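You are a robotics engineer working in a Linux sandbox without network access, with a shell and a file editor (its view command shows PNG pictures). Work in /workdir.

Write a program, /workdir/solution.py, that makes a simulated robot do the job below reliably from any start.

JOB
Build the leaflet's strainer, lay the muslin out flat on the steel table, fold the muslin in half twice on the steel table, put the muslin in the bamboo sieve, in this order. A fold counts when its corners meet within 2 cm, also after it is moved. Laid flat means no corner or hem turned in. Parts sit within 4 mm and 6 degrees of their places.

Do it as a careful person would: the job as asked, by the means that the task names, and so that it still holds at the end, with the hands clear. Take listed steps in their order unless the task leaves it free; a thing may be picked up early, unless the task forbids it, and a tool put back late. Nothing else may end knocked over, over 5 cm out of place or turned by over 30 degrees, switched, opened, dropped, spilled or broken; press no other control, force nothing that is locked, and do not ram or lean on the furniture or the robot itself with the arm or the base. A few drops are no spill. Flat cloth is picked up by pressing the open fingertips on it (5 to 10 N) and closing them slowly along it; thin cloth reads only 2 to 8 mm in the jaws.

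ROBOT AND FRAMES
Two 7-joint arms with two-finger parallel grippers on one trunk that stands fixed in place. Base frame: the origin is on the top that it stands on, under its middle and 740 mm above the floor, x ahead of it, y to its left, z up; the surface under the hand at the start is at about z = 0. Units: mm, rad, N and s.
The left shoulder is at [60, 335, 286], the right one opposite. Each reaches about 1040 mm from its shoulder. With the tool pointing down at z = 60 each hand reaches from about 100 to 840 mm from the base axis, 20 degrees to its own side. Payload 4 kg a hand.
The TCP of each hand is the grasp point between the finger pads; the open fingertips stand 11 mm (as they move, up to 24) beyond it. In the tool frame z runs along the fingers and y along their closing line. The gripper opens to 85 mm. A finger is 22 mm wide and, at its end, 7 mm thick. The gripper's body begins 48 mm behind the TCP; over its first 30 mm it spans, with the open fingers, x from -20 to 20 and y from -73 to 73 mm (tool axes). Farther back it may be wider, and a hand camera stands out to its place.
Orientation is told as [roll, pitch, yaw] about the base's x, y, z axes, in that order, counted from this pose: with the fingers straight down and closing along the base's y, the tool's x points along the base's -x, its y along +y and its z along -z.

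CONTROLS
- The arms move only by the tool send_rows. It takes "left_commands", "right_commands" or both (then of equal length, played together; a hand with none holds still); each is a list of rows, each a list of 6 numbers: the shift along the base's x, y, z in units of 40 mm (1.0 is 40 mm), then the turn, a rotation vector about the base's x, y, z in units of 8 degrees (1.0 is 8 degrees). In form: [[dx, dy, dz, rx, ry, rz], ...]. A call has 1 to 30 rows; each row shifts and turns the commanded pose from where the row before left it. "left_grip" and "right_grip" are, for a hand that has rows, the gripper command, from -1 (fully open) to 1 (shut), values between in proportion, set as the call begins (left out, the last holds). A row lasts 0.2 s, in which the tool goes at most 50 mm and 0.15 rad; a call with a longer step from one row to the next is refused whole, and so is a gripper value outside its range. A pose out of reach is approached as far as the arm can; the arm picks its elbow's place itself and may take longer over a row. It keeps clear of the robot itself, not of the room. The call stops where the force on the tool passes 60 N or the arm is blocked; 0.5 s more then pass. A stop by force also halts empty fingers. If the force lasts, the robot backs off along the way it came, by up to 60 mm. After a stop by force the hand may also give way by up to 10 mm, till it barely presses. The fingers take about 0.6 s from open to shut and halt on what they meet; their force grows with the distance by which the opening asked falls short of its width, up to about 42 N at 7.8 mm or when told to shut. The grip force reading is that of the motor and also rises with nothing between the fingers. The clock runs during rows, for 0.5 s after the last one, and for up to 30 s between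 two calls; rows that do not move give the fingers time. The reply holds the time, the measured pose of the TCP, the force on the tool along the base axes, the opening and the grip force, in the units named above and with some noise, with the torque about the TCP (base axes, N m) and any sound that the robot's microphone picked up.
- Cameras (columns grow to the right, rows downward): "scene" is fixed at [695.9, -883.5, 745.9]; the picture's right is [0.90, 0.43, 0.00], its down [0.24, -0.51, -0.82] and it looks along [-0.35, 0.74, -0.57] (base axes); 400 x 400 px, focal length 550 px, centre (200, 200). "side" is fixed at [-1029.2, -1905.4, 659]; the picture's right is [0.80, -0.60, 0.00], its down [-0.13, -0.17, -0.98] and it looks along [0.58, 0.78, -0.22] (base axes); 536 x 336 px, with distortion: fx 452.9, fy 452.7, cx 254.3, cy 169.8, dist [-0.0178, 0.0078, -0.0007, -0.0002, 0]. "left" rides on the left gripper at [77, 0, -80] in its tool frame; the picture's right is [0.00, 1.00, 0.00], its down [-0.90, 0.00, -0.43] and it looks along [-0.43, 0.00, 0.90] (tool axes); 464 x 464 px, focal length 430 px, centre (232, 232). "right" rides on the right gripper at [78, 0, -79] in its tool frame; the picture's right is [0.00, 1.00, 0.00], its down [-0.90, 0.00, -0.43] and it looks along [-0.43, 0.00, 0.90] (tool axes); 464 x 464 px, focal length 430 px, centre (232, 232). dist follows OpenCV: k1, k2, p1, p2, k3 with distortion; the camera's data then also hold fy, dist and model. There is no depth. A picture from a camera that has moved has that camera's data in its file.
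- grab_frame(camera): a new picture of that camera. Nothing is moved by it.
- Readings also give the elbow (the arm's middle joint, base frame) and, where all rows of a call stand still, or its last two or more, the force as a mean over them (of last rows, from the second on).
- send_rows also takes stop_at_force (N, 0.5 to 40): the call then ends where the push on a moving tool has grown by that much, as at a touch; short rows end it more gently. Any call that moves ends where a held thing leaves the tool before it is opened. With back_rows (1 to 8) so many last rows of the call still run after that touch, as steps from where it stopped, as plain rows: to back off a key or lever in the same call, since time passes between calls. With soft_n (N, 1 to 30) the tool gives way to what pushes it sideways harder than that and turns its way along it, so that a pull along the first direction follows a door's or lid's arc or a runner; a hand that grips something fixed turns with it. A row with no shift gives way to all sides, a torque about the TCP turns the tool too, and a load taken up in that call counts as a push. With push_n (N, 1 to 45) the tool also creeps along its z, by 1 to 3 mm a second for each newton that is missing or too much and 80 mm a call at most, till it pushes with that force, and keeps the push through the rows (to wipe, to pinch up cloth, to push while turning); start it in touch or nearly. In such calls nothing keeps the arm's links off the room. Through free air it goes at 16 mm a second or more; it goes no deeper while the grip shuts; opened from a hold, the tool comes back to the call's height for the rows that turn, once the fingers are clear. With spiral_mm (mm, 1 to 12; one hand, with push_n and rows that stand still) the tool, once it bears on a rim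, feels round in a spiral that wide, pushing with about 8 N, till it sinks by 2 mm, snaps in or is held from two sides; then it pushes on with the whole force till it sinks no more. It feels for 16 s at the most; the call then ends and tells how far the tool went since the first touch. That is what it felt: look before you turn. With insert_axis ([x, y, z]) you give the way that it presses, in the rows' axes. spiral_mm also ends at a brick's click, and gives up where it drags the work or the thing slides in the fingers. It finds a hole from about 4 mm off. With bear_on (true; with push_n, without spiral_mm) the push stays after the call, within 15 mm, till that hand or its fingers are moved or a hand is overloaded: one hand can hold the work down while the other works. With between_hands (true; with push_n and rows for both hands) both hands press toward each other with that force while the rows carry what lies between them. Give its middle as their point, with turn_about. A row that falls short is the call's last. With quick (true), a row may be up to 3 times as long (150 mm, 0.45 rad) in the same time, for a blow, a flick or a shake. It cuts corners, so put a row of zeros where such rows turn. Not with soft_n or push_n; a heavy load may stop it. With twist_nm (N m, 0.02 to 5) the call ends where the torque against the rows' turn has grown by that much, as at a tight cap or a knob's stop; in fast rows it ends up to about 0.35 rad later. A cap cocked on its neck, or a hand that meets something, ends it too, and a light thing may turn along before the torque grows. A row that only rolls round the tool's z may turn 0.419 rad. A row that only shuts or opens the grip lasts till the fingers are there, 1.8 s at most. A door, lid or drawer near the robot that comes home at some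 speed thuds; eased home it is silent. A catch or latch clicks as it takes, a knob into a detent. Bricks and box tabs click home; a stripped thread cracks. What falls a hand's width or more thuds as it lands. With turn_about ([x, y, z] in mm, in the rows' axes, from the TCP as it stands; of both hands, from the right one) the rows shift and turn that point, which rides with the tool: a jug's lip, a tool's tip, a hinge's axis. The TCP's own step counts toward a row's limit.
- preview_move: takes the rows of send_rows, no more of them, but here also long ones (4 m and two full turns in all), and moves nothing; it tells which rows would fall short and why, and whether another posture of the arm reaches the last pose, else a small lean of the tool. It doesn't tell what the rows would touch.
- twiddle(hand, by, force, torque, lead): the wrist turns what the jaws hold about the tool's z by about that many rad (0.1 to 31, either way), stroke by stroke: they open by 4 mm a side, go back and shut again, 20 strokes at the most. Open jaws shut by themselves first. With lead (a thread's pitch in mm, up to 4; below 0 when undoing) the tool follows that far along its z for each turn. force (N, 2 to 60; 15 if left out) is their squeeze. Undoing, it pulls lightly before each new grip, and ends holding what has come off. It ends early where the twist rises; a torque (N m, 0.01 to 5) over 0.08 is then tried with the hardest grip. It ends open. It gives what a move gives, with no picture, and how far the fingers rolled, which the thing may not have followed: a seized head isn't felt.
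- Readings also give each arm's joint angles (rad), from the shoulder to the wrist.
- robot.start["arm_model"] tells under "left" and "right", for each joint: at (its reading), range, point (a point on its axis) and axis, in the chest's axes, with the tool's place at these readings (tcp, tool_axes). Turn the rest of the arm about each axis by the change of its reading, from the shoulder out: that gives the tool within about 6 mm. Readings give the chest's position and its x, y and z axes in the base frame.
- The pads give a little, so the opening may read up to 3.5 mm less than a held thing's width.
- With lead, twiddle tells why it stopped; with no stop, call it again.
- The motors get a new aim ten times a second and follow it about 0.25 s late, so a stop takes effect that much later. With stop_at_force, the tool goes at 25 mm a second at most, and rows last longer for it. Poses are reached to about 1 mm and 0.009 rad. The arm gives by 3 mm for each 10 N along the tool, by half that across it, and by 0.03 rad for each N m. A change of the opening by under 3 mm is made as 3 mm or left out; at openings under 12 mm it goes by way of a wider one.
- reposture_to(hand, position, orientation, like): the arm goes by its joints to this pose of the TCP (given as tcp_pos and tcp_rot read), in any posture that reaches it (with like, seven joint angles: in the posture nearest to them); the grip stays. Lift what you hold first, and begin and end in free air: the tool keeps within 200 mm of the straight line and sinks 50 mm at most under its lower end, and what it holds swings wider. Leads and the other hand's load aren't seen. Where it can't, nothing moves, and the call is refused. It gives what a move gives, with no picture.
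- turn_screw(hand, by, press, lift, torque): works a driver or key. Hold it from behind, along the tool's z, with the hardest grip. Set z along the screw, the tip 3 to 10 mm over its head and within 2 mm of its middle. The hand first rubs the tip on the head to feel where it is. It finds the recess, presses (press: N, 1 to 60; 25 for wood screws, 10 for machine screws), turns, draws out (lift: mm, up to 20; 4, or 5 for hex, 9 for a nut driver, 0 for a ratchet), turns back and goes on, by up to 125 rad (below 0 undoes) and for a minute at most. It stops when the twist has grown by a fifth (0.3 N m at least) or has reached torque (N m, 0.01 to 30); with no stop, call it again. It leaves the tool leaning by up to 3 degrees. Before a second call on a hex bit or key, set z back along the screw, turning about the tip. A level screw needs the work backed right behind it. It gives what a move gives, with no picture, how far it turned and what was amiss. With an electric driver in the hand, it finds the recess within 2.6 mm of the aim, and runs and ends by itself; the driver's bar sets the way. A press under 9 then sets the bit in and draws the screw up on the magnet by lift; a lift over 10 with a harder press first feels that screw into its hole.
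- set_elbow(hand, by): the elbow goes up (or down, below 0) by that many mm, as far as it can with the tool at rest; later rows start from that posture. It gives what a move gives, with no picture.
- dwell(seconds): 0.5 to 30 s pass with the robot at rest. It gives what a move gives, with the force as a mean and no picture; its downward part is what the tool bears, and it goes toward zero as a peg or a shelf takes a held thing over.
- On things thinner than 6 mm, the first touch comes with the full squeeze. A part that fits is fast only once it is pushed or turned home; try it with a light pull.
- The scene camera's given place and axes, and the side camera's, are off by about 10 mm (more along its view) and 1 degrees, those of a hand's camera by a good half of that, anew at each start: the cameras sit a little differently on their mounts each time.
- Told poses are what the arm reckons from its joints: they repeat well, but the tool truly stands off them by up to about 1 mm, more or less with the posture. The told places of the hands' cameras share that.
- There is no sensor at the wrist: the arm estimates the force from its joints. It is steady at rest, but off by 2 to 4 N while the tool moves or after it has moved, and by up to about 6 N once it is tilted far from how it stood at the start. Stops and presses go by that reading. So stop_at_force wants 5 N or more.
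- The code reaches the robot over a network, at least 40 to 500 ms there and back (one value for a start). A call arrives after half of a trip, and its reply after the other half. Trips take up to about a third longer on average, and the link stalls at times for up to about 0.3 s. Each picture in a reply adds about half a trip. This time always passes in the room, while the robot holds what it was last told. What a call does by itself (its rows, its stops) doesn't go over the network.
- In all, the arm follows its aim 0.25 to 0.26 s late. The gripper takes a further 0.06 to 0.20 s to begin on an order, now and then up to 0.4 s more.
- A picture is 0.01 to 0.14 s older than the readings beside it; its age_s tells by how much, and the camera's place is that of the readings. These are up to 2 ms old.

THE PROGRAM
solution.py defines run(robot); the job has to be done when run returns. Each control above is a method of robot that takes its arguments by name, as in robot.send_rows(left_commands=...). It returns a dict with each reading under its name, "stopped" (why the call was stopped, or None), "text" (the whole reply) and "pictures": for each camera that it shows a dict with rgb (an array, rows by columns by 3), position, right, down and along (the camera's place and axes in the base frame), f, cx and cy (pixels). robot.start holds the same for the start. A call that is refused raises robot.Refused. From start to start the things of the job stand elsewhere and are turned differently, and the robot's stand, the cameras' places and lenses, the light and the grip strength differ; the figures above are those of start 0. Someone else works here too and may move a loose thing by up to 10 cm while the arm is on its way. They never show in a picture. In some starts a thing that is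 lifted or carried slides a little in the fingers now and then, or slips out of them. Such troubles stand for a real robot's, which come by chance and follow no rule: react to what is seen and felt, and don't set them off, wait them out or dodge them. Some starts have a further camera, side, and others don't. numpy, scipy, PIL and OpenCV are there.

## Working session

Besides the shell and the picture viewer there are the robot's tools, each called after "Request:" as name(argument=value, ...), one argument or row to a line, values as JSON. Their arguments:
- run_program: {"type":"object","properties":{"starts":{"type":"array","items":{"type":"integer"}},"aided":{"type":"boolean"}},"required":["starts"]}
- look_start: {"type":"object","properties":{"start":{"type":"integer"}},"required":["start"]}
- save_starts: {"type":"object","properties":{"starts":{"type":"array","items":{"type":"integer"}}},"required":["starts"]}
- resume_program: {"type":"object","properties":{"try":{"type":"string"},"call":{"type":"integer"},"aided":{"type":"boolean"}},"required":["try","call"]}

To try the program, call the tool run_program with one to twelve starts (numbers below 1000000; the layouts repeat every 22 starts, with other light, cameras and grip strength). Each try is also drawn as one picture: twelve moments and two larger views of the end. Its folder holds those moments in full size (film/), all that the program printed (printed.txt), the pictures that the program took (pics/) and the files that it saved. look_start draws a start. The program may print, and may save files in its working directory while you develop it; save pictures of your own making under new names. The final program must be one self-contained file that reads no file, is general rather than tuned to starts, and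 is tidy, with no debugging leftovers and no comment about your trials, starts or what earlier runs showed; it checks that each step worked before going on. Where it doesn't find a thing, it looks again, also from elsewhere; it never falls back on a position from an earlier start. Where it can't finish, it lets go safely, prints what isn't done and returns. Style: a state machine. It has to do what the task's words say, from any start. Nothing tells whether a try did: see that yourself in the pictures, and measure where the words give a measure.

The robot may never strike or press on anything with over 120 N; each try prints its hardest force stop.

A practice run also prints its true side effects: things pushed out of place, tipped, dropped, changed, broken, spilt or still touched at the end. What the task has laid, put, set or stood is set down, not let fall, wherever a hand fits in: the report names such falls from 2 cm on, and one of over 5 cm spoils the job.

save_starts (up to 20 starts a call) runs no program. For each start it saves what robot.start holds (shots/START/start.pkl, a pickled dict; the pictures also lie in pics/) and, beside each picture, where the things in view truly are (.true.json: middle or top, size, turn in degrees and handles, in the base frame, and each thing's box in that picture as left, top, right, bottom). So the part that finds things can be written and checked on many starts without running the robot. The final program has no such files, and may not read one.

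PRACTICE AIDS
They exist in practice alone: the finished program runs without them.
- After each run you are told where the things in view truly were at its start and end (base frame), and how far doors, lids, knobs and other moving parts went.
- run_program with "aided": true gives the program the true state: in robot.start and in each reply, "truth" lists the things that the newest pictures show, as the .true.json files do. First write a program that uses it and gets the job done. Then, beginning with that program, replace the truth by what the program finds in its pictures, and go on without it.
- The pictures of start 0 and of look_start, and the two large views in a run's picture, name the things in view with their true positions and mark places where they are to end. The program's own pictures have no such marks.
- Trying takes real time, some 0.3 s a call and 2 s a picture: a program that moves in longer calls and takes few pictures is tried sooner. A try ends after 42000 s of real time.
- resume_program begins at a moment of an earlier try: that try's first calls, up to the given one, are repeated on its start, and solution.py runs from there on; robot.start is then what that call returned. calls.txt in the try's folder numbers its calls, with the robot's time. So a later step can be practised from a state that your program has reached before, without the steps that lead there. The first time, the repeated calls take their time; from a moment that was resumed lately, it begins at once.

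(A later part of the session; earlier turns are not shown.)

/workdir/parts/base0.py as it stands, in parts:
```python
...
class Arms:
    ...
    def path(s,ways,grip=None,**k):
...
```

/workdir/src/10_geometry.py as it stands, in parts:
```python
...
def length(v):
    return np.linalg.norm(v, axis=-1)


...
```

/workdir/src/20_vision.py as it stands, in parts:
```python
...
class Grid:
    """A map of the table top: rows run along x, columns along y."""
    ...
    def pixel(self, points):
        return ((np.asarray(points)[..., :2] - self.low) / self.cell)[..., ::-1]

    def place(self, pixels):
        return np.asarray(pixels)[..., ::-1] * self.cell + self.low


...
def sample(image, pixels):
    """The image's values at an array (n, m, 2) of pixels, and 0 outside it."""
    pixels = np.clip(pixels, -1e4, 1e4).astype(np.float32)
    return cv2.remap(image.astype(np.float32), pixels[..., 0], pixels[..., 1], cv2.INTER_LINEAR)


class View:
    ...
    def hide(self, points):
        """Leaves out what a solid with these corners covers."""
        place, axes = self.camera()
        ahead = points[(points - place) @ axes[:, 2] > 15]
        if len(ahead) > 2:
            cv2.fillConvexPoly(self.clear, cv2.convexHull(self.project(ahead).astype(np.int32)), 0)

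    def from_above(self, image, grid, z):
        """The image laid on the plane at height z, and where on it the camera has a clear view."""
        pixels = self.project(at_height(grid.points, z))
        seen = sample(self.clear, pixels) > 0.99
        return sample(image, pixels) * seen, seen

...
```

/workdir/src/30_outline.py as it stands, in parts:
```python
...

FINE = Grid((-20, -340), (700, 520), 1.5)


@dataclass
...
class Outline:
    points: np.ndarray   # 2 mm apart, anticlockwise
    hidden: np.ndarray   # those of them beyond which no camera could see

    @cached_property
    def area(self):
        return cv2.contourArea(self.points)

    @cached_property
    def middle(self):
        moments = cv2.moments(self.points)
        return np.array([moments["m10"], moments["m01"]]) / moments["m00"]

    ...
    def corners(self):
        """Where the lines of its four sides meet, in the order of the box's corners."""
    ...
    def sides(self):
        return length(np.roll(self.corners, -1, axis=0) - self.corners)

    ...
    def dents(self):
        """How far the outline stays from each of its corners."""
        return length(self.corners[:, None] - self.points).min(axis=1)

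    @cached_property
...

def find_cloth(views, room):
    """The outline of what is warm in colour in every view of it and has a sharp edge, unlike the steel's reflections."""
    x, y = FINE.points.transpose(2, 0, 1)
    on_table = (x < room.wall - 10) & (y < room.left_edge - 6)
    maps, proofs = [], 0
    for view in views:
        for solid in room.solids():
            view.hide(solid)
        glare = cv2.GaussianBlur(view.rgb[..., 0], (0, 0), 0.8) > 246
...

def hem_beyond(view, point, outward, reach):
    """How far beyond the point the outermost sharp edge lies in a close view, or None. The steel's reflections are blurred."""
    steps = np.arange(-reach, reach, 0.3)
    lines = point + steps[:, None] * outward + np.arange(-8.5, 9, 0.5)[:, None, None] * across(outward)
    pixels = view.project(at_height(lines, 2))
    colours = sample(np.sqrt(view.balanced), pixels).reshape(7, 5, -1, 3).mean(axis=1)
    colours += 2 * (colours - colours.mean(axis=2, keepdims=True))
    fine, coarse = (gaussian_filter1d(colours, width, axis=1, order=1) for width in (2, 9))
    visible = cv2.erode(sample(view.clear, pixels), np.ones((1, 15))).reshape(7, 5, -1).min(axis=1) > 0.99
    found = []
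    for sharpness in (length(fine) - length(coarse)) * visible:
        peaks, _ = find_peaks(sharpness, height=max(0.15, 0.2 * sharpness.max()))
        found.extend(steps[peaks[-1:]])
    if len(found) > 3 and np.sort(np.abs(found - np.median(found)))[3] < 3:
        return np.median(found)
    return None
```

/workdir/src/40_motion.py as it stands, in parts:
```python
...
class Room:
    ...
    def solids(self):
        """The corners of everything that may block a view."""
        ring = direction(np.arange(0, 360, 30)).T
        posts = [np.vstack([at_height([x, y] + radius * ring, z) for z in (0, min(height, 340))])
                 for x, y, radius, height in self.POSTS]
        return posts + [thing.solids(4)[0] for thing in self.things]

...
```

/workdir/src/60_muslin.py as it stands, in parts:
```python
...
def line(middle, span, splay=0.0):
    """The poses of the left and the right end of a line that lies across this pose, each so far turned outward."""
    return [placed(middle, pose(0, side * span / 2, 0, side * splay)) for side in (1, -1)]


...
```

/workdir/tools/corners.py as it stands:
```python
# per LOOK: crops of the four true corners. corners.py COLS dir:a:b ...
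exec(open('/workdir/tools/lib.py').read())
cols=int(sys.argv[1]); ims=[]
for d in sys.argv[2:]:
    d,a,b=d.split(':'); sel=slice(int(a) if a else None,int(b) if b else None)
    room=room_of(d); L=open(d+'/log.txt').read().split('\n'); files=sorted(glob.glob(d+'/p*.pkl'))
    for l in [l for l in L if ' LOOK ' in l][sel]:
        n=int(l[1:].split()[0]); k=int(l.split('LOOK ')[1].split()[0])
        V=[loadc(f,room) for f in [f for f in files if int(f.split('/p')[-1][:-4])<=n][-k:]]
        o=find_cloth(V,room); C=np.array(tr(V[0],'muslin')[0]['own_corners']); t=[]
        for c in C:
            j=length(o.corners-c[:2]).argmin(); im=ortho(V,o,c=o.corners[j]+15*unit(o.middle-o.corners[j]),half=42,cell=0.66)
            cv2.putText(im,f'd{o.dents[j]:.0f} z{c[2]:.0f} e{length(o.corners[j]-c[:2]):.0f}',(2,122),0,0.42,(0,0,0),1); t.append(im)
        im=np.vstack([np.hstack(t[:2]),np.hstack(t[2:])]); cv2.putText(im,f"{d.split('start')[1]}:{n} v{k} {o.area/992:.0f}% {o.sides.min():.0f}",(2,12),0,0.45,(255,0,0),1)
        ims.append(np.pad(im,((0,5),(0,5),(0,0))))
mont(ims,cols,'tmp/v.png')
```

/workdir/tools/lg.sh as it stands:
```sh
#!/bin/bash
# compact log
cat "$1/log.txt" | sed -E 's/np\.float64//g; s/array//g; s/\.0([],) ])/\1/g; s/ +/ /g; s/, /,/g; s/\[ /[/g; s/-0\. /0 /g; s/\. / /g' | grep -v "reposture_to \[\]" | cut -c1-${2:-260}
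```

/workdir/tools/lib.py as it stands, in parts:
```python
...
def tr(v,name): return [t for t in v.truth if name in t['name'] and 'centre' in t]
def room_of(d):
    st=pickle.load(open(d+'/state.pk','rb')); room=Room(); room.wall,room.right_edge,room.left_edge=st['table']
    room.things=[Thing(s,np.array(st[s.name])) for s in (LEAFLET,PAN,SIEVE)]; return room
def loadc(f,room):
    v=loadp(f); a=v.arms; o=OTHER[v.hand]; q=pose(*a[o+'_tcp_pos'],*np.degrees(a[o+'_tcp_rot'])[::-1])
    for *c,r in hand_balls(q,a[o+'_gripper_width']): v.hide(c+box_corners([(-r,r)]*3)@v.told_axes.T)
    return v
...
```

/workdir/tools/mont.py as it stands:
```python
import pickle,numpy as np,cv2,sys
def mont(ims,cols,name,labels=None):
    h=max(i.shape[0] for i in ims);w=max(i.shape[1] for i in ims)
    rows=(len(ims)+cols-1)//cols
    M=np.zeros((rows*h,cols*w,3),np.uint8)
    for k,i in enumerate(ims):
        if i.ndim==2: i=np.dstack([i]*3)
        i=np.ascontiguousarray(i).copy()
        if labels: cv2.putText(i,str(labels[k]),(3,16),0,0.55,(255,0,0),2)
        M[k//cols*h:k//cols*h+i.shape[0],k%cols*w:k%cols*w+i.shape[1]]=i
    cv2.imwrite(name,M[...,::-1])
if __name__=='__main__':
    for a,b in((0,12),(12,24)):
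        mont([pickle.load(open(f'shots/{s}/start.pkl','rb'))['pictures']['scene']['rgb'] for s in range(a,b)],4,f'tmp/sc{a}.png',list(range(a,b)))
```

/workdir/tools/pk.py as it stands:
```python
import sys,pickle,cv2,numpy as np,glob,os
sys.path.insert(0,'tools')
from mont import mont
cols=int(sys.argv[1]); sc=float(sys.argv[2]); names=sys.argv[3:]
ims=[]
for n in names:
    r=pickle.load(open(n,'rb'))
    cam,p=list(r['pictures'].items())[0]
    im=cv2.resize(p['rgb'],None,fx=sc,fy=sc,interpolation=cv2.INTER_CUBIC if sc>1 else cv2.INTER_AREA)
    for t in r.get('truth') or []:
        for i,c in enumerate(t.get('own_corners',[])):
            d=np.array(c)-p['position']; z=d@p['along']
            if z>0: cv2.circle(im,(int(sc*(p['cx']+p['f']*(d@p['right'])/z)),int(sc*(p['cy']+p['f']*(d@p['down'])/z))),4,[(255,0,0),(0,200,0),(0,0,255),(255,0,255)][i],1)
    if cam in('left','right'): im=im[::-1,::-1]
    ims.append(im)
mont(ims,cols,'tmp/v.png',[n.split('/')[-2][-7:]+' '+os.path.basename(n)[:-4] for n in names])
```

Request:
resume_program(
  try="034_start34",
  call=172,
  aided=true,
)

```text
start 34: the program ran to its end; ended at 537 s after 87 calls; force stops 0; side effects: none; picture: runs/040_start34/film.png
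truly, at the start (base frame, mm): sieve batten middle [495.0, 222.0, 13.0], turned -89.0 degrees; sieve batten middle [628.0, 295.0, 13.0], turned -80.0 degrees; bamboo sieve middle [269.0, 219.0, 21.0], turned -100.0 degrees; muslin middle [258.0, -27.0, 16.0], its own corners [[380.0, 12.0, 2.0], [315.0, 80.0, 2.0], [193.0, -60.0, 1.0], [263.0, -137.0, 1.0]], 27% lying open; steel table top [320.0, -4.0, 0.0], turned 90.0 degrees; bamboo sieve top [269.0, 219.0, 4.0], turned 80.0 degrees; strainer leaflet middle [602.0, -176.0, 133.0], turned -91.0 degrees; light switch rocker middle [734.0, 200.0, 453.0], turned to 7.0 degrees (shut -7.0, open 7.0); blue syrup pan middle [340.0, -320.0, 38.0], turned 0.0 degrees
truly, at the end (base frame, mm): sieve batten middle [340.0, -374.0, 79.0], turned 0.0 degrees; sieve batten middle [340.0, -264.0, 79.0], turned 0.0 degrees; bamboo sieve middle [340.0, -318.0, 104.0], turned -89.0 degrees; muslin middle [473.0, 110.0, 4.0], its own corners [[584.0, 100.0, 7.0], [569.0, 105.0, 1.0], [571.0, 108.0, 4.0], [583.0, 95.0, 9.0]], 26% lying open; steel table top [320.0, -4.0, 0.0], turned 90.0 degrees; bamboo sieve top [340.0, -318.0, 87.0], turned -179.0 degrees; light switch rocker middle [734.0, 200.0, 453.0], turned to 7.0 degrees (shut -7.0, open 7.0); strainer leaflet middle [602.0, -176.0, 133.0], turned -91.0 degrees
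truly, parts that move: light switch rocker turns from -7 (shut) to 7 (open) degrees: 7 at the start, 7 to 7 on the way, 7 at the end
```

```bash
cd /workdir; for d in runs/039_start14 runs/040_start34; do tools/lg.sh $d 260 | grep -v '  !' | sed -E "s/\{'side.*//"; done
```

```text
[3 t375 r6] LOOK 2 0.97 [312.1 315.4 303.2 309.2] [0.2 10.7 3.8 2.5] [301.7 103.2] [([[305,-122,10],[512,104,17],[297,324,1],[88,97,2]],17,0.97,[307,308,308,309,424,446])]
[3 t375 r6] FLAT
[3 t375 r15] FOLD 0.35 1.46 
[6 t388 r25] near hems {'left': (-1.39),'right': (-0.19)}
[6 t388 r25] rel b l2(-8,25,1) r3(-5,28,2)
[9 t394 r38] pinched [1.6,1.6]
[13 t399 r72] far hems {'left': (-5.49),'right': (-5.49)}
[16 t401 r86] down [([[298,-113,7],[500,118,16],[488,130,11],[290,-84,20]],20,0.5,[18,33,291,292,307,308])]
[16 t401 r86] rel d l1(14,24,16) l2(-3,25,11) r0(30,28,7) r3(4,13,20)
[20 t404 r93] up [([[304,-119,5],[509,113,10],[499,116,18],[296,-107,4]],18,0.5,[13,14,302,306,306,310])]
[20 t404 r93] rel o l1(24,27,10) l2(14,22,18) r0(38,28,5) r3(24,25,4)
[24 t414 r109] stroke 0.23 right [455 141.7 24 237.9 0 0 ] [-0.7 0.4 4.6 0.2 0.1 -0.1] [-0.3 0.5 -0.6] [-2.4 2.6 20.9]
[26 t416 r112] stroked [([[304,-119,5],[510,113,6],[509,109,15],[296,-107,4]],17,0.5,[10,14,304,307,307,310])]
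[26 t416 r112] rel s l1(24,28,6) l2(27,24,15) r0(38,28,5) r3(24,25,4)
[30 t426 r131] stroke 0.01 right [265.9 -56.9 24.7 225.9 0 -6 ] [0 0.5 3.9 -0.2 0 -0.2] [-2.4 0.6 0.1] [-1.4 2.2 18.6]
[32 t428 r134] stroked [([[305,-119,4],[510,113,6],[509,109,15],[297,-115,1]],16,0.51,[9,10,306,309,310,312])]
[32 t428 r134] rel s l1(24,28,6) l2(27,24,15) r0(39,27,4) r3(30,30,1)
[36 t435 r139] LOOK 2 0.49 [313.3 154.6 318.3 156.9] [1.9 2.2 7.7 4.8] [348.3 50 ] [([[305,-119,4],[510,113,6],[509,109,15],[297,-115,1]],16,0.51,[9,10,306,309,310,312])]
[36 t435 r140] FOLD 1.29 1.29 
[40 t445 r147] near hems {'left': (-1.99),'right': (-0.49)}
[40 t445 r147] rel b r0(-9,27,4) r3(-12,19,1)
[43 t451 r161] pinched [8.4,2.7]
[47 t456 r199] far hems {'left': (7.40),'right': (1.70)}
[50 t458 r214] down [([[484,86,11],[501,108,5],[503,98,4],[480,91,12]],24,0.25,[6,10,24,25,28,28])]
[50 t458 r214] rel d r0(-4,25,11) r1(24,20,5) r2(18,29,4) r3(-3,18,12)
[54 t461 r226] up [([[492,95,19],[501,108,2],[502,98,8],[496,107,14]],24,0.25,[12,12,13,14,15,23])]
[54 t461 r226] rel o r0(8,24,19) r1(24,20,2) r2(17,28,8) r3(20,18,14)
[58 t474 r252] stroke -0.05 left [364.4 165.1 24 136.5 0 0 ] [0.3 -0.3 8.3 0.1 -0.1 -0.1] [-1.8 -1.3 -0.1] [-3.4 -4.6 20.1]
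[60 t475 r257] stroked [([[494,100,19],[504,109,2],[503,99,8],[499,109,14]],26,0.25,[11,12,12,13,14,22])]
[60 t475 r257] rel s r0(13,21,19) r1(27,22,2) r2(19,28,8) r3(23,18,14)
[64 t487 r277] stroke 0.09 left [453.5 74.4 24.7 304.5 0 -6 ] [0.6 0.1 8.3 0.4 -0.2 -0.1] [-0.7 -1.4 0.2] [-4.1 -5 19.9]
[66 t489 r281] stroked [([[508,108,14],[504,109,1],[503,99,8],[507,113,12]],26,0.25,[5,12,12,12,14,15])]
[66 t489 r281] rel s r0(29,25,14) r1(27,22,1) r2(19,28,8) r3(32,21,12)
[70 t495 r287] LOOK 2 0.24 [156.2 156.1 159.2 153.6] [4.9 8.1 0.8 5.7] [402.2 135.4] [([[508,108,14],[504,109,1],[503,99,8],[507,113,12]],26,0.25,[5,12,12,12,14,15])]
[10 t402 r14] LOOK 6 0.96 [307 308.3 310.9 310.9] [4.7 11.9 1.7 1.3] [360.2 114.2] [([[373,335,3],[570,100,8],[344,-106,6],[140,125,1]],11,0.97,[306,307,308,314,431,442])]
[10 t402 r14] FLAT
[10 t402 r22] FOLD 0.22 0.73 
[13 t416 r32] near hems {'left': (1.90),'right': (7.60)}
[13 t416 r32] rel b l3(-10,24,1) r2(-8,22,6)
[16 t423 r47] pinched [1.7,2]
[20 t428 r75] far hems {'left': (-3.99),'right': (-5.79)}
[23 t431 r87] down [([[364,327,2],[563,94,7],[548,84,21],[343,304,11]],21,0.5,[23,32,301,304,305,306])]
[23 t431 r87] rel d l0(24,27,2) l3(-7,23,11) r1(21,19,7) r2(3,17,21)
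[27 t435 r98] up [([[369,332,3],[564,92,4],[563,93,13],[361,319,17]],17,0.5,[9,21,303,305,308,309])]
[27 t435 r98] rel o l0(31,27,3) l3(17,23,17) r1(21,21,4) r2(20,20,13)
[31 t446 r116] stroke -0.01 left [332.6 276.9 24.7 131.4 0 6 ] [-0.1 0.2 3.2 -0.2 -0.1 0 ] [0.1 -1.1 -0.8] [-4 -8.7 19.9]
[33 t448 r118] stroked [([[369,332,3],[564,92,4],[563,93,13],[366,325,13]],15,0.5,[9,13,304,306,308,309])]
[33 t448 r118] rel s l0(31,27,3) l3(24,24,13) r1(21,21,4) r2(20,20,13)
[37 t461 r139] stroke 0.29 left [511.6 65.4 25.7 287.4 -6 6 ] [0.4 -0.1 4.4 -0.2 -0.2 0.2] [-1.4 1.3 0 ] [-4 -5.9 19.1]
[39 t462 r143] stroked [([[364,332,3],[575,105,1],[577,110,9],[361,326,13]],14,0.5,[10,12,305,308,308,310])]
[39 t462 r143] rel s l0(28,31,3) l3(21,28,13) r1(37,19,1) r2(42,16,9)
[48 t470 r153] LOOK 6 0.49 [308.9 155.7 315.9 156.8] [6.5 0.9 3 4 ] [415.2 165.4] [([[364,332,3],[575,105,1],[577,110,9],[361,326,13]],14,0.5,[10,12,305,308,308,310])]
[48 t470 r154] FOLD 0.82 0.82 
[52 t481 r162] near hems {'left': (0.40),'right': (-1.09)}
[52 t481 r162] rel b l0(-12,25,3) l3(-10,18,13)
[55 t488 r182] pinched [3.3,3.6]
[59 t493 r229] far hems {'left': (0.80),'right': (-2.79)}
[62 t496 r250] down [([[552,133,12],[566,107,1],[569,109,7],[551,126,24]],32,0.24,[7,14,30,30,32,33])]
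[62 t496 r250] rel d l0(-0,24,12) l1(28,16,1) l2(29,19,7) l3(4,18,24)
[66 t500 r272] up [([[576,109,14],[568,106,1],[570,109,5],[575,105,18]],20,0.26,[5,6,11,14,16,18])]
[66 t500 r272] rel o l0(33,25,14) l1(30,17,1) l2(29,20,5) l3(36,21,18)
[70 t513 r299] stroke 0.01 right [518.1 147.4 24 225.3 0 0 ] [0.3 -0.6 8.5 -0.3 0.2 -0.3] [-0.7 1.1 -0.3] [-4.3 3.7 19.4]
[72 t515 r308] stroked [([[584,100,7],[569,105,1],[571,108,4],[583,95,9]],15,0.26,[5,5,16,17,18,19])]
[72 t515 r308] rel s l0(46,24,7) l1(31,17,1) l2(31,20,4) l3(48,20,9)
[76 t525 r333] stroke 0.02 right [425.9 60.4 24 225.3 0 0 ] [0 -0.9 8.1 -0.2 0.1 0.1] [-0.3 1.1 -0.3] [-1.6 2 20.8]
[78 t527 r339] stroked [([[584,100,7],[569,105,1],[571,108,4],[583,95,9]],14,0.26,[5,5,16,17,18,19])]
[78 t527 r339] rel s l0(46,24,7) l1(31,17,1) l2(31,20,4) l3(48,20,9)
[87 t536 r351] LOOK 6 0.25 [157.6 152.3 159.8 156.7] [5.6 2 2 1.9] [470.4 109.8] [([[584,100,7],[569,105,1],[571,108,4],[583,95,9]],14,0.26,[5,5,16,17,18,19])]
```

```bash
cd /workdir; cat tools/easy.py; python3 tools/easy.py 038 2>&1 | cut -c1-220
```

```text
# per LOOK: state of each true corner (displacement from the fitted corner, u=under o=over) and which were held by the lay before
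exec(open('/workdir/tools/lib.py').read())
import re,os
from multiprocessing import Pool
def one(d):
    if not os.path.exists(d+'/state.pk'): return ''
    room=room_of(d); L=open(d+'/log.txt').read().split('\n'); files=sorted(glob.glob(d+'/p*.pkl')); out=[]; C=None
    for l in L:
        if 'FLAT' in l: break
        if ' LOOK ' in l:
            n=int(l[1:].split()[0]); k=int(l.split('LOOK ')[1].split()[0]); a=float(l.split('LOOK ')[1].split()[1])
            V=[loadc(f,room) for f in [f for f in files if int(f.split('/p')[-1][:-4])<=n][-k:]]
            if not V[0].truth or not tr(V[0],'muslin'): continue
            C=np.array(tr(V[0],'muslin')[0]['own_corners'])
            if a<0.78: out.append(f'{a*100:.0f}'); continue
            o=find_cloth(V,room); s=''
            for i,c in enumerate(C):
                e=length(o.corners-c[:2]).min()
                s+=f"{i}{'u' if c[2]<2.5 else 'o'}{e:.0f}," if e>17 else f'{i}^,' if c[2]>8 else ''
            out.append(f'{a*100:.0f}[{s[:-1]}]')
        elif ' PAIR ' in l and not l.endswith('None'):
            P=[np.array([float(x),float(y)]) for x,y in re.findall(r' \[ *(-?[\d.]+) +(-?[\d.]+) *\]',l)[:2]]
            out.append(('F' if 'flip True' in l else 'P')+''.join(str(length(C[:,:2]-p).argmin()) if length(C[:,:2]-p).min()<50 else 'x' for p in P))
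        elif ' PASS ' in l: out.append('s')
        elif 'SETBACK' in l and out: out[-1]+='!'
    return d[-7:]+' '+' '.join(out)
print('\n'.join(Pool(2).map(one,sorted(glob.glob(f'/workdir/runs/{sys.argv[1]}_*')))))
start35 
start36 22 P30 70 F1x 80[0^,1o33,2u53,3u38] s 95[2^,3u39] s 95[2^,3u47] F10 92[1u46,2u18,3o43] s!! 94[1^,3^] s 96[1^,3^]
start37 24 F30 72 P21 94[0^,1u32,3u40] s 93[0^,1u17,3u40] s 94[0^,3u42] s 93[0^,3u42] F10 81[0o27,1u29,3o43] s 95[1o19,3^] s 96[1^,3^]
start38 21 P30! 20 P20! 17 P02 42 Px0 52 P3x 61 P10 86[0u18,1o43,2^,3u45] s 89[3u47] s! 91[3u58] s 93[3u51] s 93[1^,3u50] F21 84[0^,1o40,2^,3o47] s 88[1o38] s 94[0^,1o35] s 96[0^,1o19] F23 86[1u32,2o25,3o21]
start39 23 F1x 43 P03! 21 P32 32 Px0 57 P32 92[0^,1u37,3o46] s 95[0^,1u31,3u48] s 95[0^,1u29,3u51] F10 83[0o19,1u23,3o44] s 93[1o18,3^] s 93[3^] F12 83[1o27,2o18,3o46] s 96[3u46] s 95[3u44] F10 84[0o38,1o26,3o43] s 96[0^
start40 20 F30 53 P21 95[1u32,3u44] s 96[1u29,3u53] s 93[1u29,3u53] F03 81[0o30,1o29,2^,3u26] s 92[0^,1o20,2^,3o24] s 94[2^,3o31] F01 85[0^,1o39,3u38] s 96[1^,3u39] s 96[1^,3u42] F21 82[1u33,2o31,3o42] s 86[1o31,2^,3o25]
start41 26 F30 85[0o20,2o17,3o42] P21 95[0^,1u29] s 95[1u41] s 94[0^,1u46] F03 94[1o43,3o63] s 97[1o19,3o23] s 97[1^,3o22]
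start42 23 P30 75 P12 94[1o25,3^] s 94[1o28,3^] s 95[1o29,3^] F30 82[0u27,1o24,3o32] s 95[0^,1u17] s 96[0^]
start43 23 F30 69 P21 95[0o27,1u35,3u61] s 96[0^,1u35,3u61] s 95[0^,1u34,3u59] F03 86[0o31,1o30,2^,3u36] s 94[1^,2^,3o27] s 94[1^,3o23]
start44 22 F30 87[0o28,3o20] s 95[0^,3o27] s 95[0^,3^] F21 85[0u19,1u30,2^] s 91[0u21,1^,2^] s 91[0u18,1^,2^] F01! 90[0o38,1u26,2^] F23!
start45 
start47 23 P12 54 F30 81[0o35,1^,3u26] s
```

```bash
cd /workdir; python3 tools/corners.py 6 runs/038_start39:2:14 runs/038_start40:2:14
```

```text
(no output)
```

View /workdir/tmp/v.png

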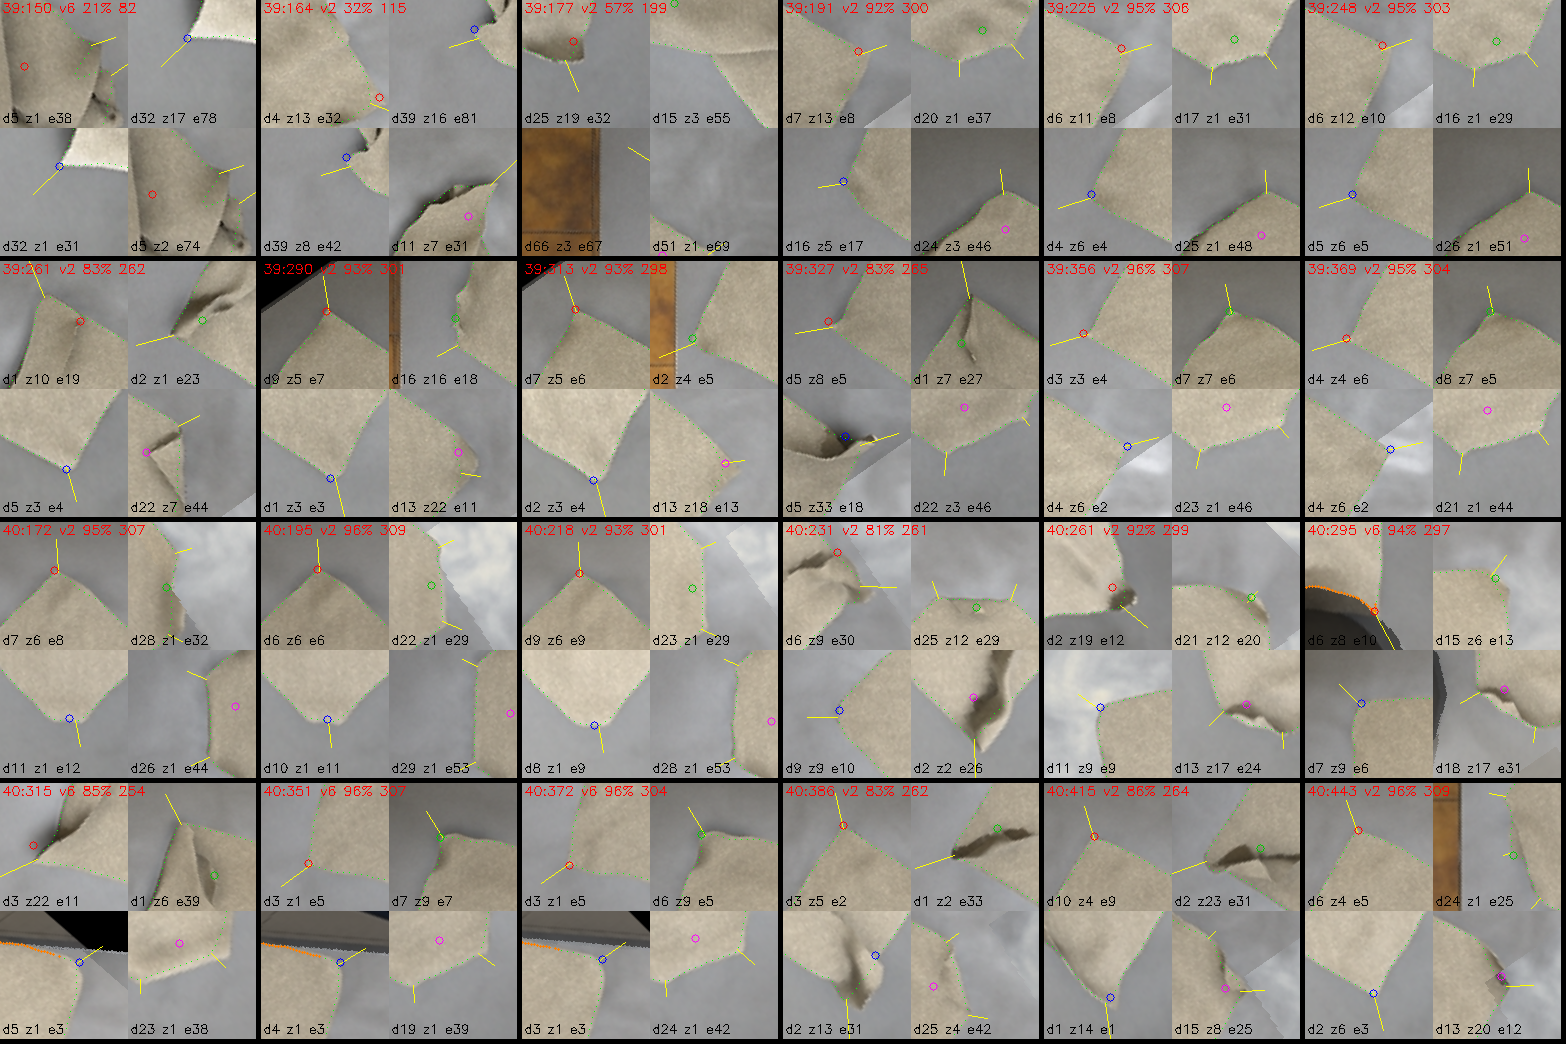

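```bash
cd /workdir; cat tools/slips.py; for d in runs/0{3,2}*; do [ -f $d/log.txt ] && grep -q "left the tool" $d/log.txt && { echo -n "$d: built $(grep -m1 BUILT $d/log.txt | cut -d' ' -f1) "; grep "! .*left the tool" $d/log.txt | sed -E 's/ r[0-9]+\].*stopped in/ /' | cut -c1-90 | tr '\n' ' '; echo; }; done 2>/dev/null | cut -c1-330
```

```text
import glob,re,sys
for d in sorted(sum([glob.glob(f'runs/{r}_*') for r in sys.argv[1:]],[])):
    prev=None; why=[]
    for l in open(d+'/log.txt'):
        if 'BUILT' in l: break
        if 'SETBACK' in l: why.append(l.split()[0][1:]+':'+re.sub('stopped in |: the held.*','',l.split('SETBACK ')[1].strip())[-34:])
        if '] pan [' in l:
            try: cur=eval(l[l.rindex('[(['):])
            except Exception: continue
            if why and prev: print(d[5:],why,[([int(v) for v in c],int(y),int(t)) for c,y,t in cur if (c,y,t) not in prev],'from',[[int(v) for v in c] for c,y,t in prev if (c,y,t) not in cur])
            prev=cur; why=[]
runs/032_start24: built [112 [149 t345  row 3 (right hand): the held thing left the tool; the commanded pose is now the 
runs/032_start25: built [156 [69 t147  row 5 (left hand): the held thing left the tool; the commanded pose is now the m [120 t242  row 5 (right hand): the held thing left the tool; the commanded pose is now the 
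runs/032_start28: built [110 [218 t566  row 5 (right hand): the held thing left the tool; the commanded pose is now the 
runs/032_start29: built [110 [168 t366  row 3 (left hand): the held thing left the tool; the commanded pose is now the  
runs/032_start34: built [216 [38 t84  row 5 (right hand): the held thing left the tool; the commanded pose is now the m 
runs/034_start28: built [114 [156 t400  row 5 (left hand): the held thing left the tool; the commanded pose is now the  
runs/037_start34: built  [26 t429  row 3 (left hand): the held thing left the tool; the commanded pose is now the m 
runs/038_start38: built [114 [124 t300  row 5 (left hand): the held thing left the tool; the commanded pose is now the  
runs/038_start39: built [114 [140 t350  row 6 (right hand): the held thing left the tool; the commanded pose is now the 
runs/038_start44: built [114 [238 t603  row 3 (right hand): the held thing left the tool; the commanded pose is now the [258 t646  row 5 (right hand): the held thing left the tool; the commanded pose is now the 
runs/038_start45: built [231 [45 t108  row 4 (left hand): the held thing left the tool; the commanded pose is now the m 
runs/027_start0: built [331 [40 t103  row 4 (right hand): the held thing left the tool; the commanded pose is now the  [61 t144  row 4 (right hand): the held thing left the tool; the commanded pose is now the  
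runs/027_start10: built [133 [239 t566  row 11 (left hand): the held thing left the tool; the commanded pose is now the 
runs/027_start11: built [193 [40 t110  row 4 (left hand): the held thing left the tool; the commanded pose is now the m [92 t226  row 4 (right hand): the held thing left the tool; the commanded pose is now the  [111 t270  row 5 (right hand): the held thing left the tool; the commanded pose is now the [158 t383  row 1 (right hand
runs/027_start16: built [154 [118 t268  row 5 (right hand): the held thing left the tool; the commanded pose is now the 
runs/027_start3: built [183 [39 t103  row 5 (right hand): the held thing left the tool; the commanded pose is now the  [60 t145  row 5 (right hand): the held thing left the tool; the commanded pose is now the  
runs/027_start5: built [176 [39 t92  row 4 (right hand): the held thing left the tool; the commanded pose is now the m [62 t144  row 21 (right hand): the held thing left the tool; the commanded pose is now the [111 t235  row 5 (left hand): the held thing left the tool; the commanded pose is now the  
runs/027_start8: built [111 [136 t340  row 14 (right hand): the held thing left the tool; the commanded pose is now th 
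runs/027_start9: built [112 [125 t301  row 28 (left hand): the held thing left the tool; the commanded pose is now the 
```

```bash
cd /workdir; cp src/30_outline.py tmp/30_old.py; python3 - <<'E'
s=open('src/30_outline.py').read()
s=s.replace('''    hidden: np.ndarray   # those of them beyond which no camera could see
''','''    hidden: np.ndarray   # those of them beyond which no camera could see
    fringe: np.ndarray   # the rim of what any one camera saw, which takes in corners that only curl up
''')
s=s.replace('''        """How far the outline stays from each of its corners."""
        return length(self.corners[:, None] - self.points).min(axis=1)
''','''        """How far the cloth stays from each of its corners."""
        return np.array([max(0.0, -cv2.pointPolygonTest(self.fringe, tuple(corner), True)) for corner in self.corners])
''')
a=s.index('def find_cloth'); b=s.index('def hem_beyond')
s=s[:a]+'''def warm_side(warmth):
    """The places on the warm side of a sharp edge."""
    smooth = cv2.GaussianBlur(warmth, (0, 0), 1)
    high, low = cv2.dilate(smooth, DISC), cv2.erode(smooth, DISC)
    return np.uint8((2 * warmth > high + low) & (high - low > 0.025))


def rim_of(patch):
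    """Points 2 mm apart round the largest part of a patch on the fine map."""
    rim = max(cv2.findContours(patch, cv2.RETR_EXTERNAL, cv2.CHAIN_APPROX_NONE)[0], key=cv2.contourArea)[:, 0]
    points = gaussian_filter1d(FINE.place(rim), 1.2, axis=0, mode="wrap")
    run = np.cumsum(length(points - np.roll(points, 1, axis=0)))
    return np.float32([np.interp(np.arange(0, run[-1], 2), run, v, period=run[-1]) for v in points.T]).T.copy()


def find_cloth(views, room):
    """The outline of what is warm in colour in every view of it and has a sharp edge, unlike the steel's reflections."""
    x, y = FINE.points.transpose(2, 0, 1)
    on_table = (x < room.wall - 10) & (y < room.left_edge - 6)
    maps, proofs, edges = [], 0, 0
    for view in views:
        for solid in room.solids():
            view.hide(solid)
        glare = cv2.GaussianBlur(view.rgb[..., 0], (0, 0), 0.8) > 246
        maps.append(view.from_above(np.maximum(view.warmth, np.where(glare, 0.06, -1)), FINE, 2))
        proofs = proofs + view.from_above(2 - glare, FINE, 2)[0]
        edges = edges | warm_side(view.from_above(view.warmth, FINE, 2)[0]) & cv2.erode(np.uint8(maps[-1][1]), DISC)
    seen = on_table & (proofs > 1.5)
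    warmth = np.min([np.where(clear, warm, 1) for warm, clear in maps], axis=0) * seen
    smooth = cv2.GaussianBlur(warmth, (0, 0), 1)
    contrast = np.max([cv2.morphologyEx(cv2.GaussianBlur(warm, (0, 0), 1), cv2.MORPH_GRADIENT, DISC)
                       * cv2.erode(np.uint8(clear), DISC, iterations=2) for warm, clear in maps], axis=0)
    best, core = 3.0, None
    for level in np.arange(0.015, 0.061, 0.005):
        patches = cv2.morphologyEx(np.uint8((smooth > level) & (smooth < 0.13)), cv2.MORPH_OPEN, np.ones((3, 3)))
        for rim in cv2.findContours(patches, cv2.RETR_EXTERNAL, cv2.CHAIN_APPROX_NONE)[0]:
            score = (np.minimum(contrast[rim[:, 0, 1], rim[:, 0, 0]], 0.06) - 0.025).sum()
            if score > best and cv2.contourArea(rim) * FINE.cell ** 2 > 2500:
                best, core = score, cv2.fillPoly(np.zeros_like(patches), [rim], 1)
    if core is None:
        return None
    cloth = cv2.dilate(core, DISC) & warm_side(warmth) | cv2.erode(core, np.ones((3, 3)))
    points = rim_of(cloth)
    hidden = sample(cv2.erode(np.uint8(seen), DISC), FINE.pixel(points)[None])[0] < 0.5
    return Outline(points, points[hidden], rim_of(cloth | edges & seen & cv2.dilate(core, DISC, iterations=3)))


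'''+s[b:]
s=s.replace("FINE = Grid((-20, -340), (700, 520), 1.5)\n","FINE = Grid((-20, -340), (700, 520), 1.5)\nDISC = cv2.getStructuringElement(cv2.MORPH_ELLIPSE, (9, 9))\n")
open('src/30_outline.py','w').write(s)
E
cat > tools/dents.py <<'E'
exec(open('/workdir/tools/lib.py').read())
import re,os
from multiprocessing import Pool
def one(d):
    if not os.path.exists(d+'/state.pk'): return []
    room=room_of(d); L=open(d+'/log.txt').read().split('\n'); files=sorted(glob.glob(d+'/p*.pkl')); out=[]
    for l in L:
        if ' LOOK ' in l:
            n=int(l[1:].split()[0]); k=int(l.split('LOOK ')[1].split()[0]); a=float(l.split('LOOK ')[1].split()[1])
            if a<0.9: continue
            V=[loadc(f,room) for f in [f for f in files if int(f.split('/p')[-1][:-4])<=n][-k:]]
            if not V[0].truth or not tr(V[0],'muslin'): continue
            C=np.array(tr(V[0],'muslin')[0]['own_corners']); o=find_cloth(V,room)
            for i,c in enumerate(C):
                j=length(o.corners-c[:2]).argmin()
                out.append((d[-11:],n,i,length(o.corners[j]-c[:2]),c[2],length(o.corners[j]-o.points).min(),o.dents[j],o.sides.min(),a,tr(V[0],'muslin')[0]['lies_open'],k))
    return out
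R=sum(Pool(2).map(one,sorted(sum([glob.glob(f'/workdir/runs/{r}_*') for r in sys.argv[1:]],[]))),[])
pickle.dump(R,open('tmp/dents.pk','wb'))
im=np.full((480,1240,3),255,np.uint8)
for k in (0,1):
    for g in range(0,70,10): cv2.line(im,(k*620+g*9,0),(k*620+g*9,480),(220,220,220)); cv2.line(im,(0,470-g*14),(1240,470-g*14),(220,220,220))
    for r in R: cv2.circle(im,(int(k*620+min(r[3],66)*9),int(470-r[5+k]*14)),3,(255,0,0) if r[4]<2.5 else (0,160,0) if r[4]<9 else (0,0,255),1)
cv2.imwrite('tmp/v.png',im[...,::-1])
E
time python3 tools/dents.py 038 034
```

```text
real	0m12.886s
user	0m22.052s
sys	0m2.085s
```

View /workdir/tmp/v.png

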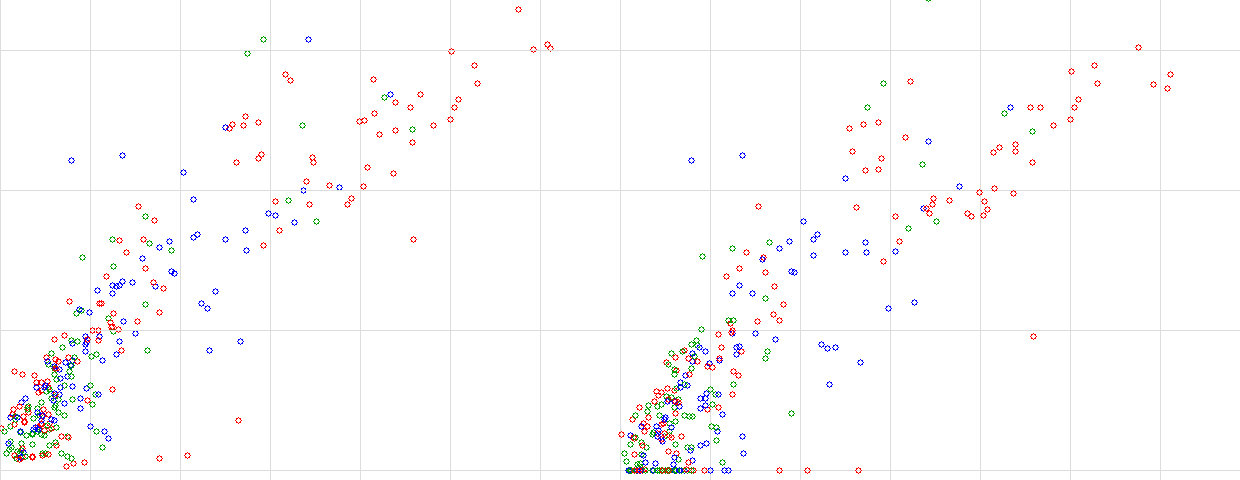

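```bash
cd /workdir; cp tmp/30_old.py src/30_outline.py; tools/lg.sh runs/038_start35 330 | head -14; echo; tools/lg.sh runs/038_start45 330 | head -32
```

```text
[18 t43 r85] survey {'left': ([-3.3,0.7,0.7,0.7,0.1,-0.4]),'right': ([7.3,7.5,-7 ,-0.4,-0.3,0.3])} [512 -149 0 -6 26 0.] 731 -455 451.0
[24 t75 r105] panfit [343.1 -321.2 0 -0.2 0 0 ] 1.96 0.72
[24 t75 r105] pan [343.1 -321.2 0 -0.2 0 0 ] 0.72 [] [([340,-320,38],0,0)] [([452,262,13],-89,0),([556,225,13],-65,0),([273,264,21],12,0)]
[35 t101 r130] examine [189.6 183.8 140 143.3] [([452,262,13],-89,0),([556,225,13],-65,0)]
[37 t107 r134] close up 0.71 0.99
[37 t107 r134] SETBACK the batten is not where it was
[44 t127 r150] panfit [342.9 -321 0 -0.2 0 0 ] 1.97 0.68
[44 t127 r150] pan [342.9 -321 0 -0.2 0 0 ] 0.68 [] [([340,-320,38],0,0)] [([452,262,13],-89,0),([556,225,13],-65,0),([273,264,21],12,0)]
[55 t153 r169] examine [191.8 183.8 138.2 143.3] [([452,262,13],-89,0),([556,225,13],-65,0)]
[57 t158 r173] close up 0.7 1.0
[57 t158 r173] SETBACK the batten is not where it was
[64 t179 r189] panfit [343.3 -320.9 0 -0.3 0 0 ] 1.96 0.75
[64 t179 r189] pan [343.3 -320.9 0 -0.3 0 0 ] 0.75 [] [([340,-320,38],0,0)] [([452,262,13],-89,0),([556,225,13],-65,0),([273,264,21],12,0)]
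[75 t204 r210] examine [191.8 183.8 138.8 145.7] [([452,262,13],-89,0),([556,225,13],-65,0)]

[21 t50 r92] survey {'left': ([1 ,3.7,-0.3,0.1,0.7,0.3]),'right': ([3.4,-12.9,-1.8,-0.7,0.1,-1 ])} [449 -32 0 -3 26 0.] 680 -404 499.0
[28 t80 r114] panfit [290 -269 0 0 0 0.] 2 0.87
[28 t80 r114] pan [290 -269 0 0 0 0.] 0.87 [] [([290,-270,38],0,0)] [([402,360,13],-88,0),([502,361,13],-74,0),([261,332,21],0,0)]
[39 t98 r137] examine [132.5 104.9 100.7 98.6] [([402,360,13],-88,0),([502,361,13],-74,0)]
[41 t102 r139] close up 0.69 1.0
[45 t108 r144] ! send_rows ['stopped in row 4 (left hand): the held thing left the tool; the commanded pose is now the measured one']
[45 t108 r144] SETBACK stopped in row 4 (left hand): the held thing left the tool; the commanded pose is now the measured one
[52 t120 r153] panfit [290.1 -268.8 0 0.1 0 0 ] 2 0.88
[52 t120 r153] pan [290.1 -268.8 0 0.1 0 0 ] 0.88 [] [([290,-270,38],0,0)] [([397,359,13],-89,0),([502,361,13],-74,0),([261,332,21],0,0)]
[63 t137 r170] examine [98.1 112.2 93.7 105.3] [([397,359,13],-89,0),([502,361,13],-74,0)]
[63 t137 r170] tip over ((1.84),'left',([0.,0.,40.,0.,0.,0.]),([599.2,309 ,36.1,270 ,0 ,46 ]))
[65 t140 r173] close up 0.75 0.85
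[68 t145 r177] SETBACK the batten is not between the fingers
[75 t157 r189] panfit [290 -269.1 0 0.1 0 0 ] 2 0.89
[75 t157 r189] pan [290 -269.1 0 0.1 0 0 ] 0.89 [] [([290,-270,38],0,0)] [([382,359,13],-89,0),([502,361,13],-74,0),([259,332,21],0,0)]
[86 t175 r206] examine [161.2 127.8 132.9 96.3] [([382,359,13],-89,0),([502,361,13],-74,0)]
[88 t178 r208] close up 0.69 0.99
[90 t181 r210] SETBACK the fingers met something above the batten
[97 t192 r219] panfit [289.7 -269 0 0 0 0 ] 2 0.88
[97 t192 r219] pan [289.7 -269 0 0 0 0 ] 0.88 [] [([290,-270,38],0,0)] [([382,359,13],-89,0),([502,361,13],-74,0),([259,332,21],0,0)]
[108 t210 r238] examine [171.7 134.5 139.3 97.2] [([382,359,13],-89,0),([502,361,13],-74,0)]
[110 t213 r241] close up 0.69 0.99
[112 t216 r243] SETBACK the fingers met something above the batten
[120 t231 r255] panfit [290.1 -268.9 0 0.1 0 0 ] 2 0.88
[120 t231 r255] pan [290.1 -268.9 0 0.1 0 0 ] 0.88 [] [([290,-270,38],0,0)] [([382,359,13],-89,0),([502,361,13],-74,0),([259,332,21],0,0)]
[132 t251 r277] examine [169.1 131.8 135.7 94.6] [([382,359,13],-89,0),([502,361,13],-74,0)]
[134 t254 r280] close up 0.69 1.0
[136 t257 r282] SETBACK the fingers met something above the batten
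[143 t268 r294] panfit [290.3 -268.7 0 0 0 0 ] 2 0.87
[143 t268 r294] pan [290.3 -268.7 0 0 0 0 ] 0.87 [] [([290,-270,38],0,0)] [([382,359,13],-89,0),([502,361,13],-74,0),([259,332,21],0,0)]
[155 t288 r315] examine [168.3 132.9 136.8 96.6] [([382,359,13],-89,0),([502,361,13],-74,0)]
[157 t291 r318] close up 0.69 0.99
```

```bash
cd /workdir; python3 tools/pk.py 5 0.62 $(ls runs/038_start35/p*.pkl | head -15)
```

```text
(no output)
```

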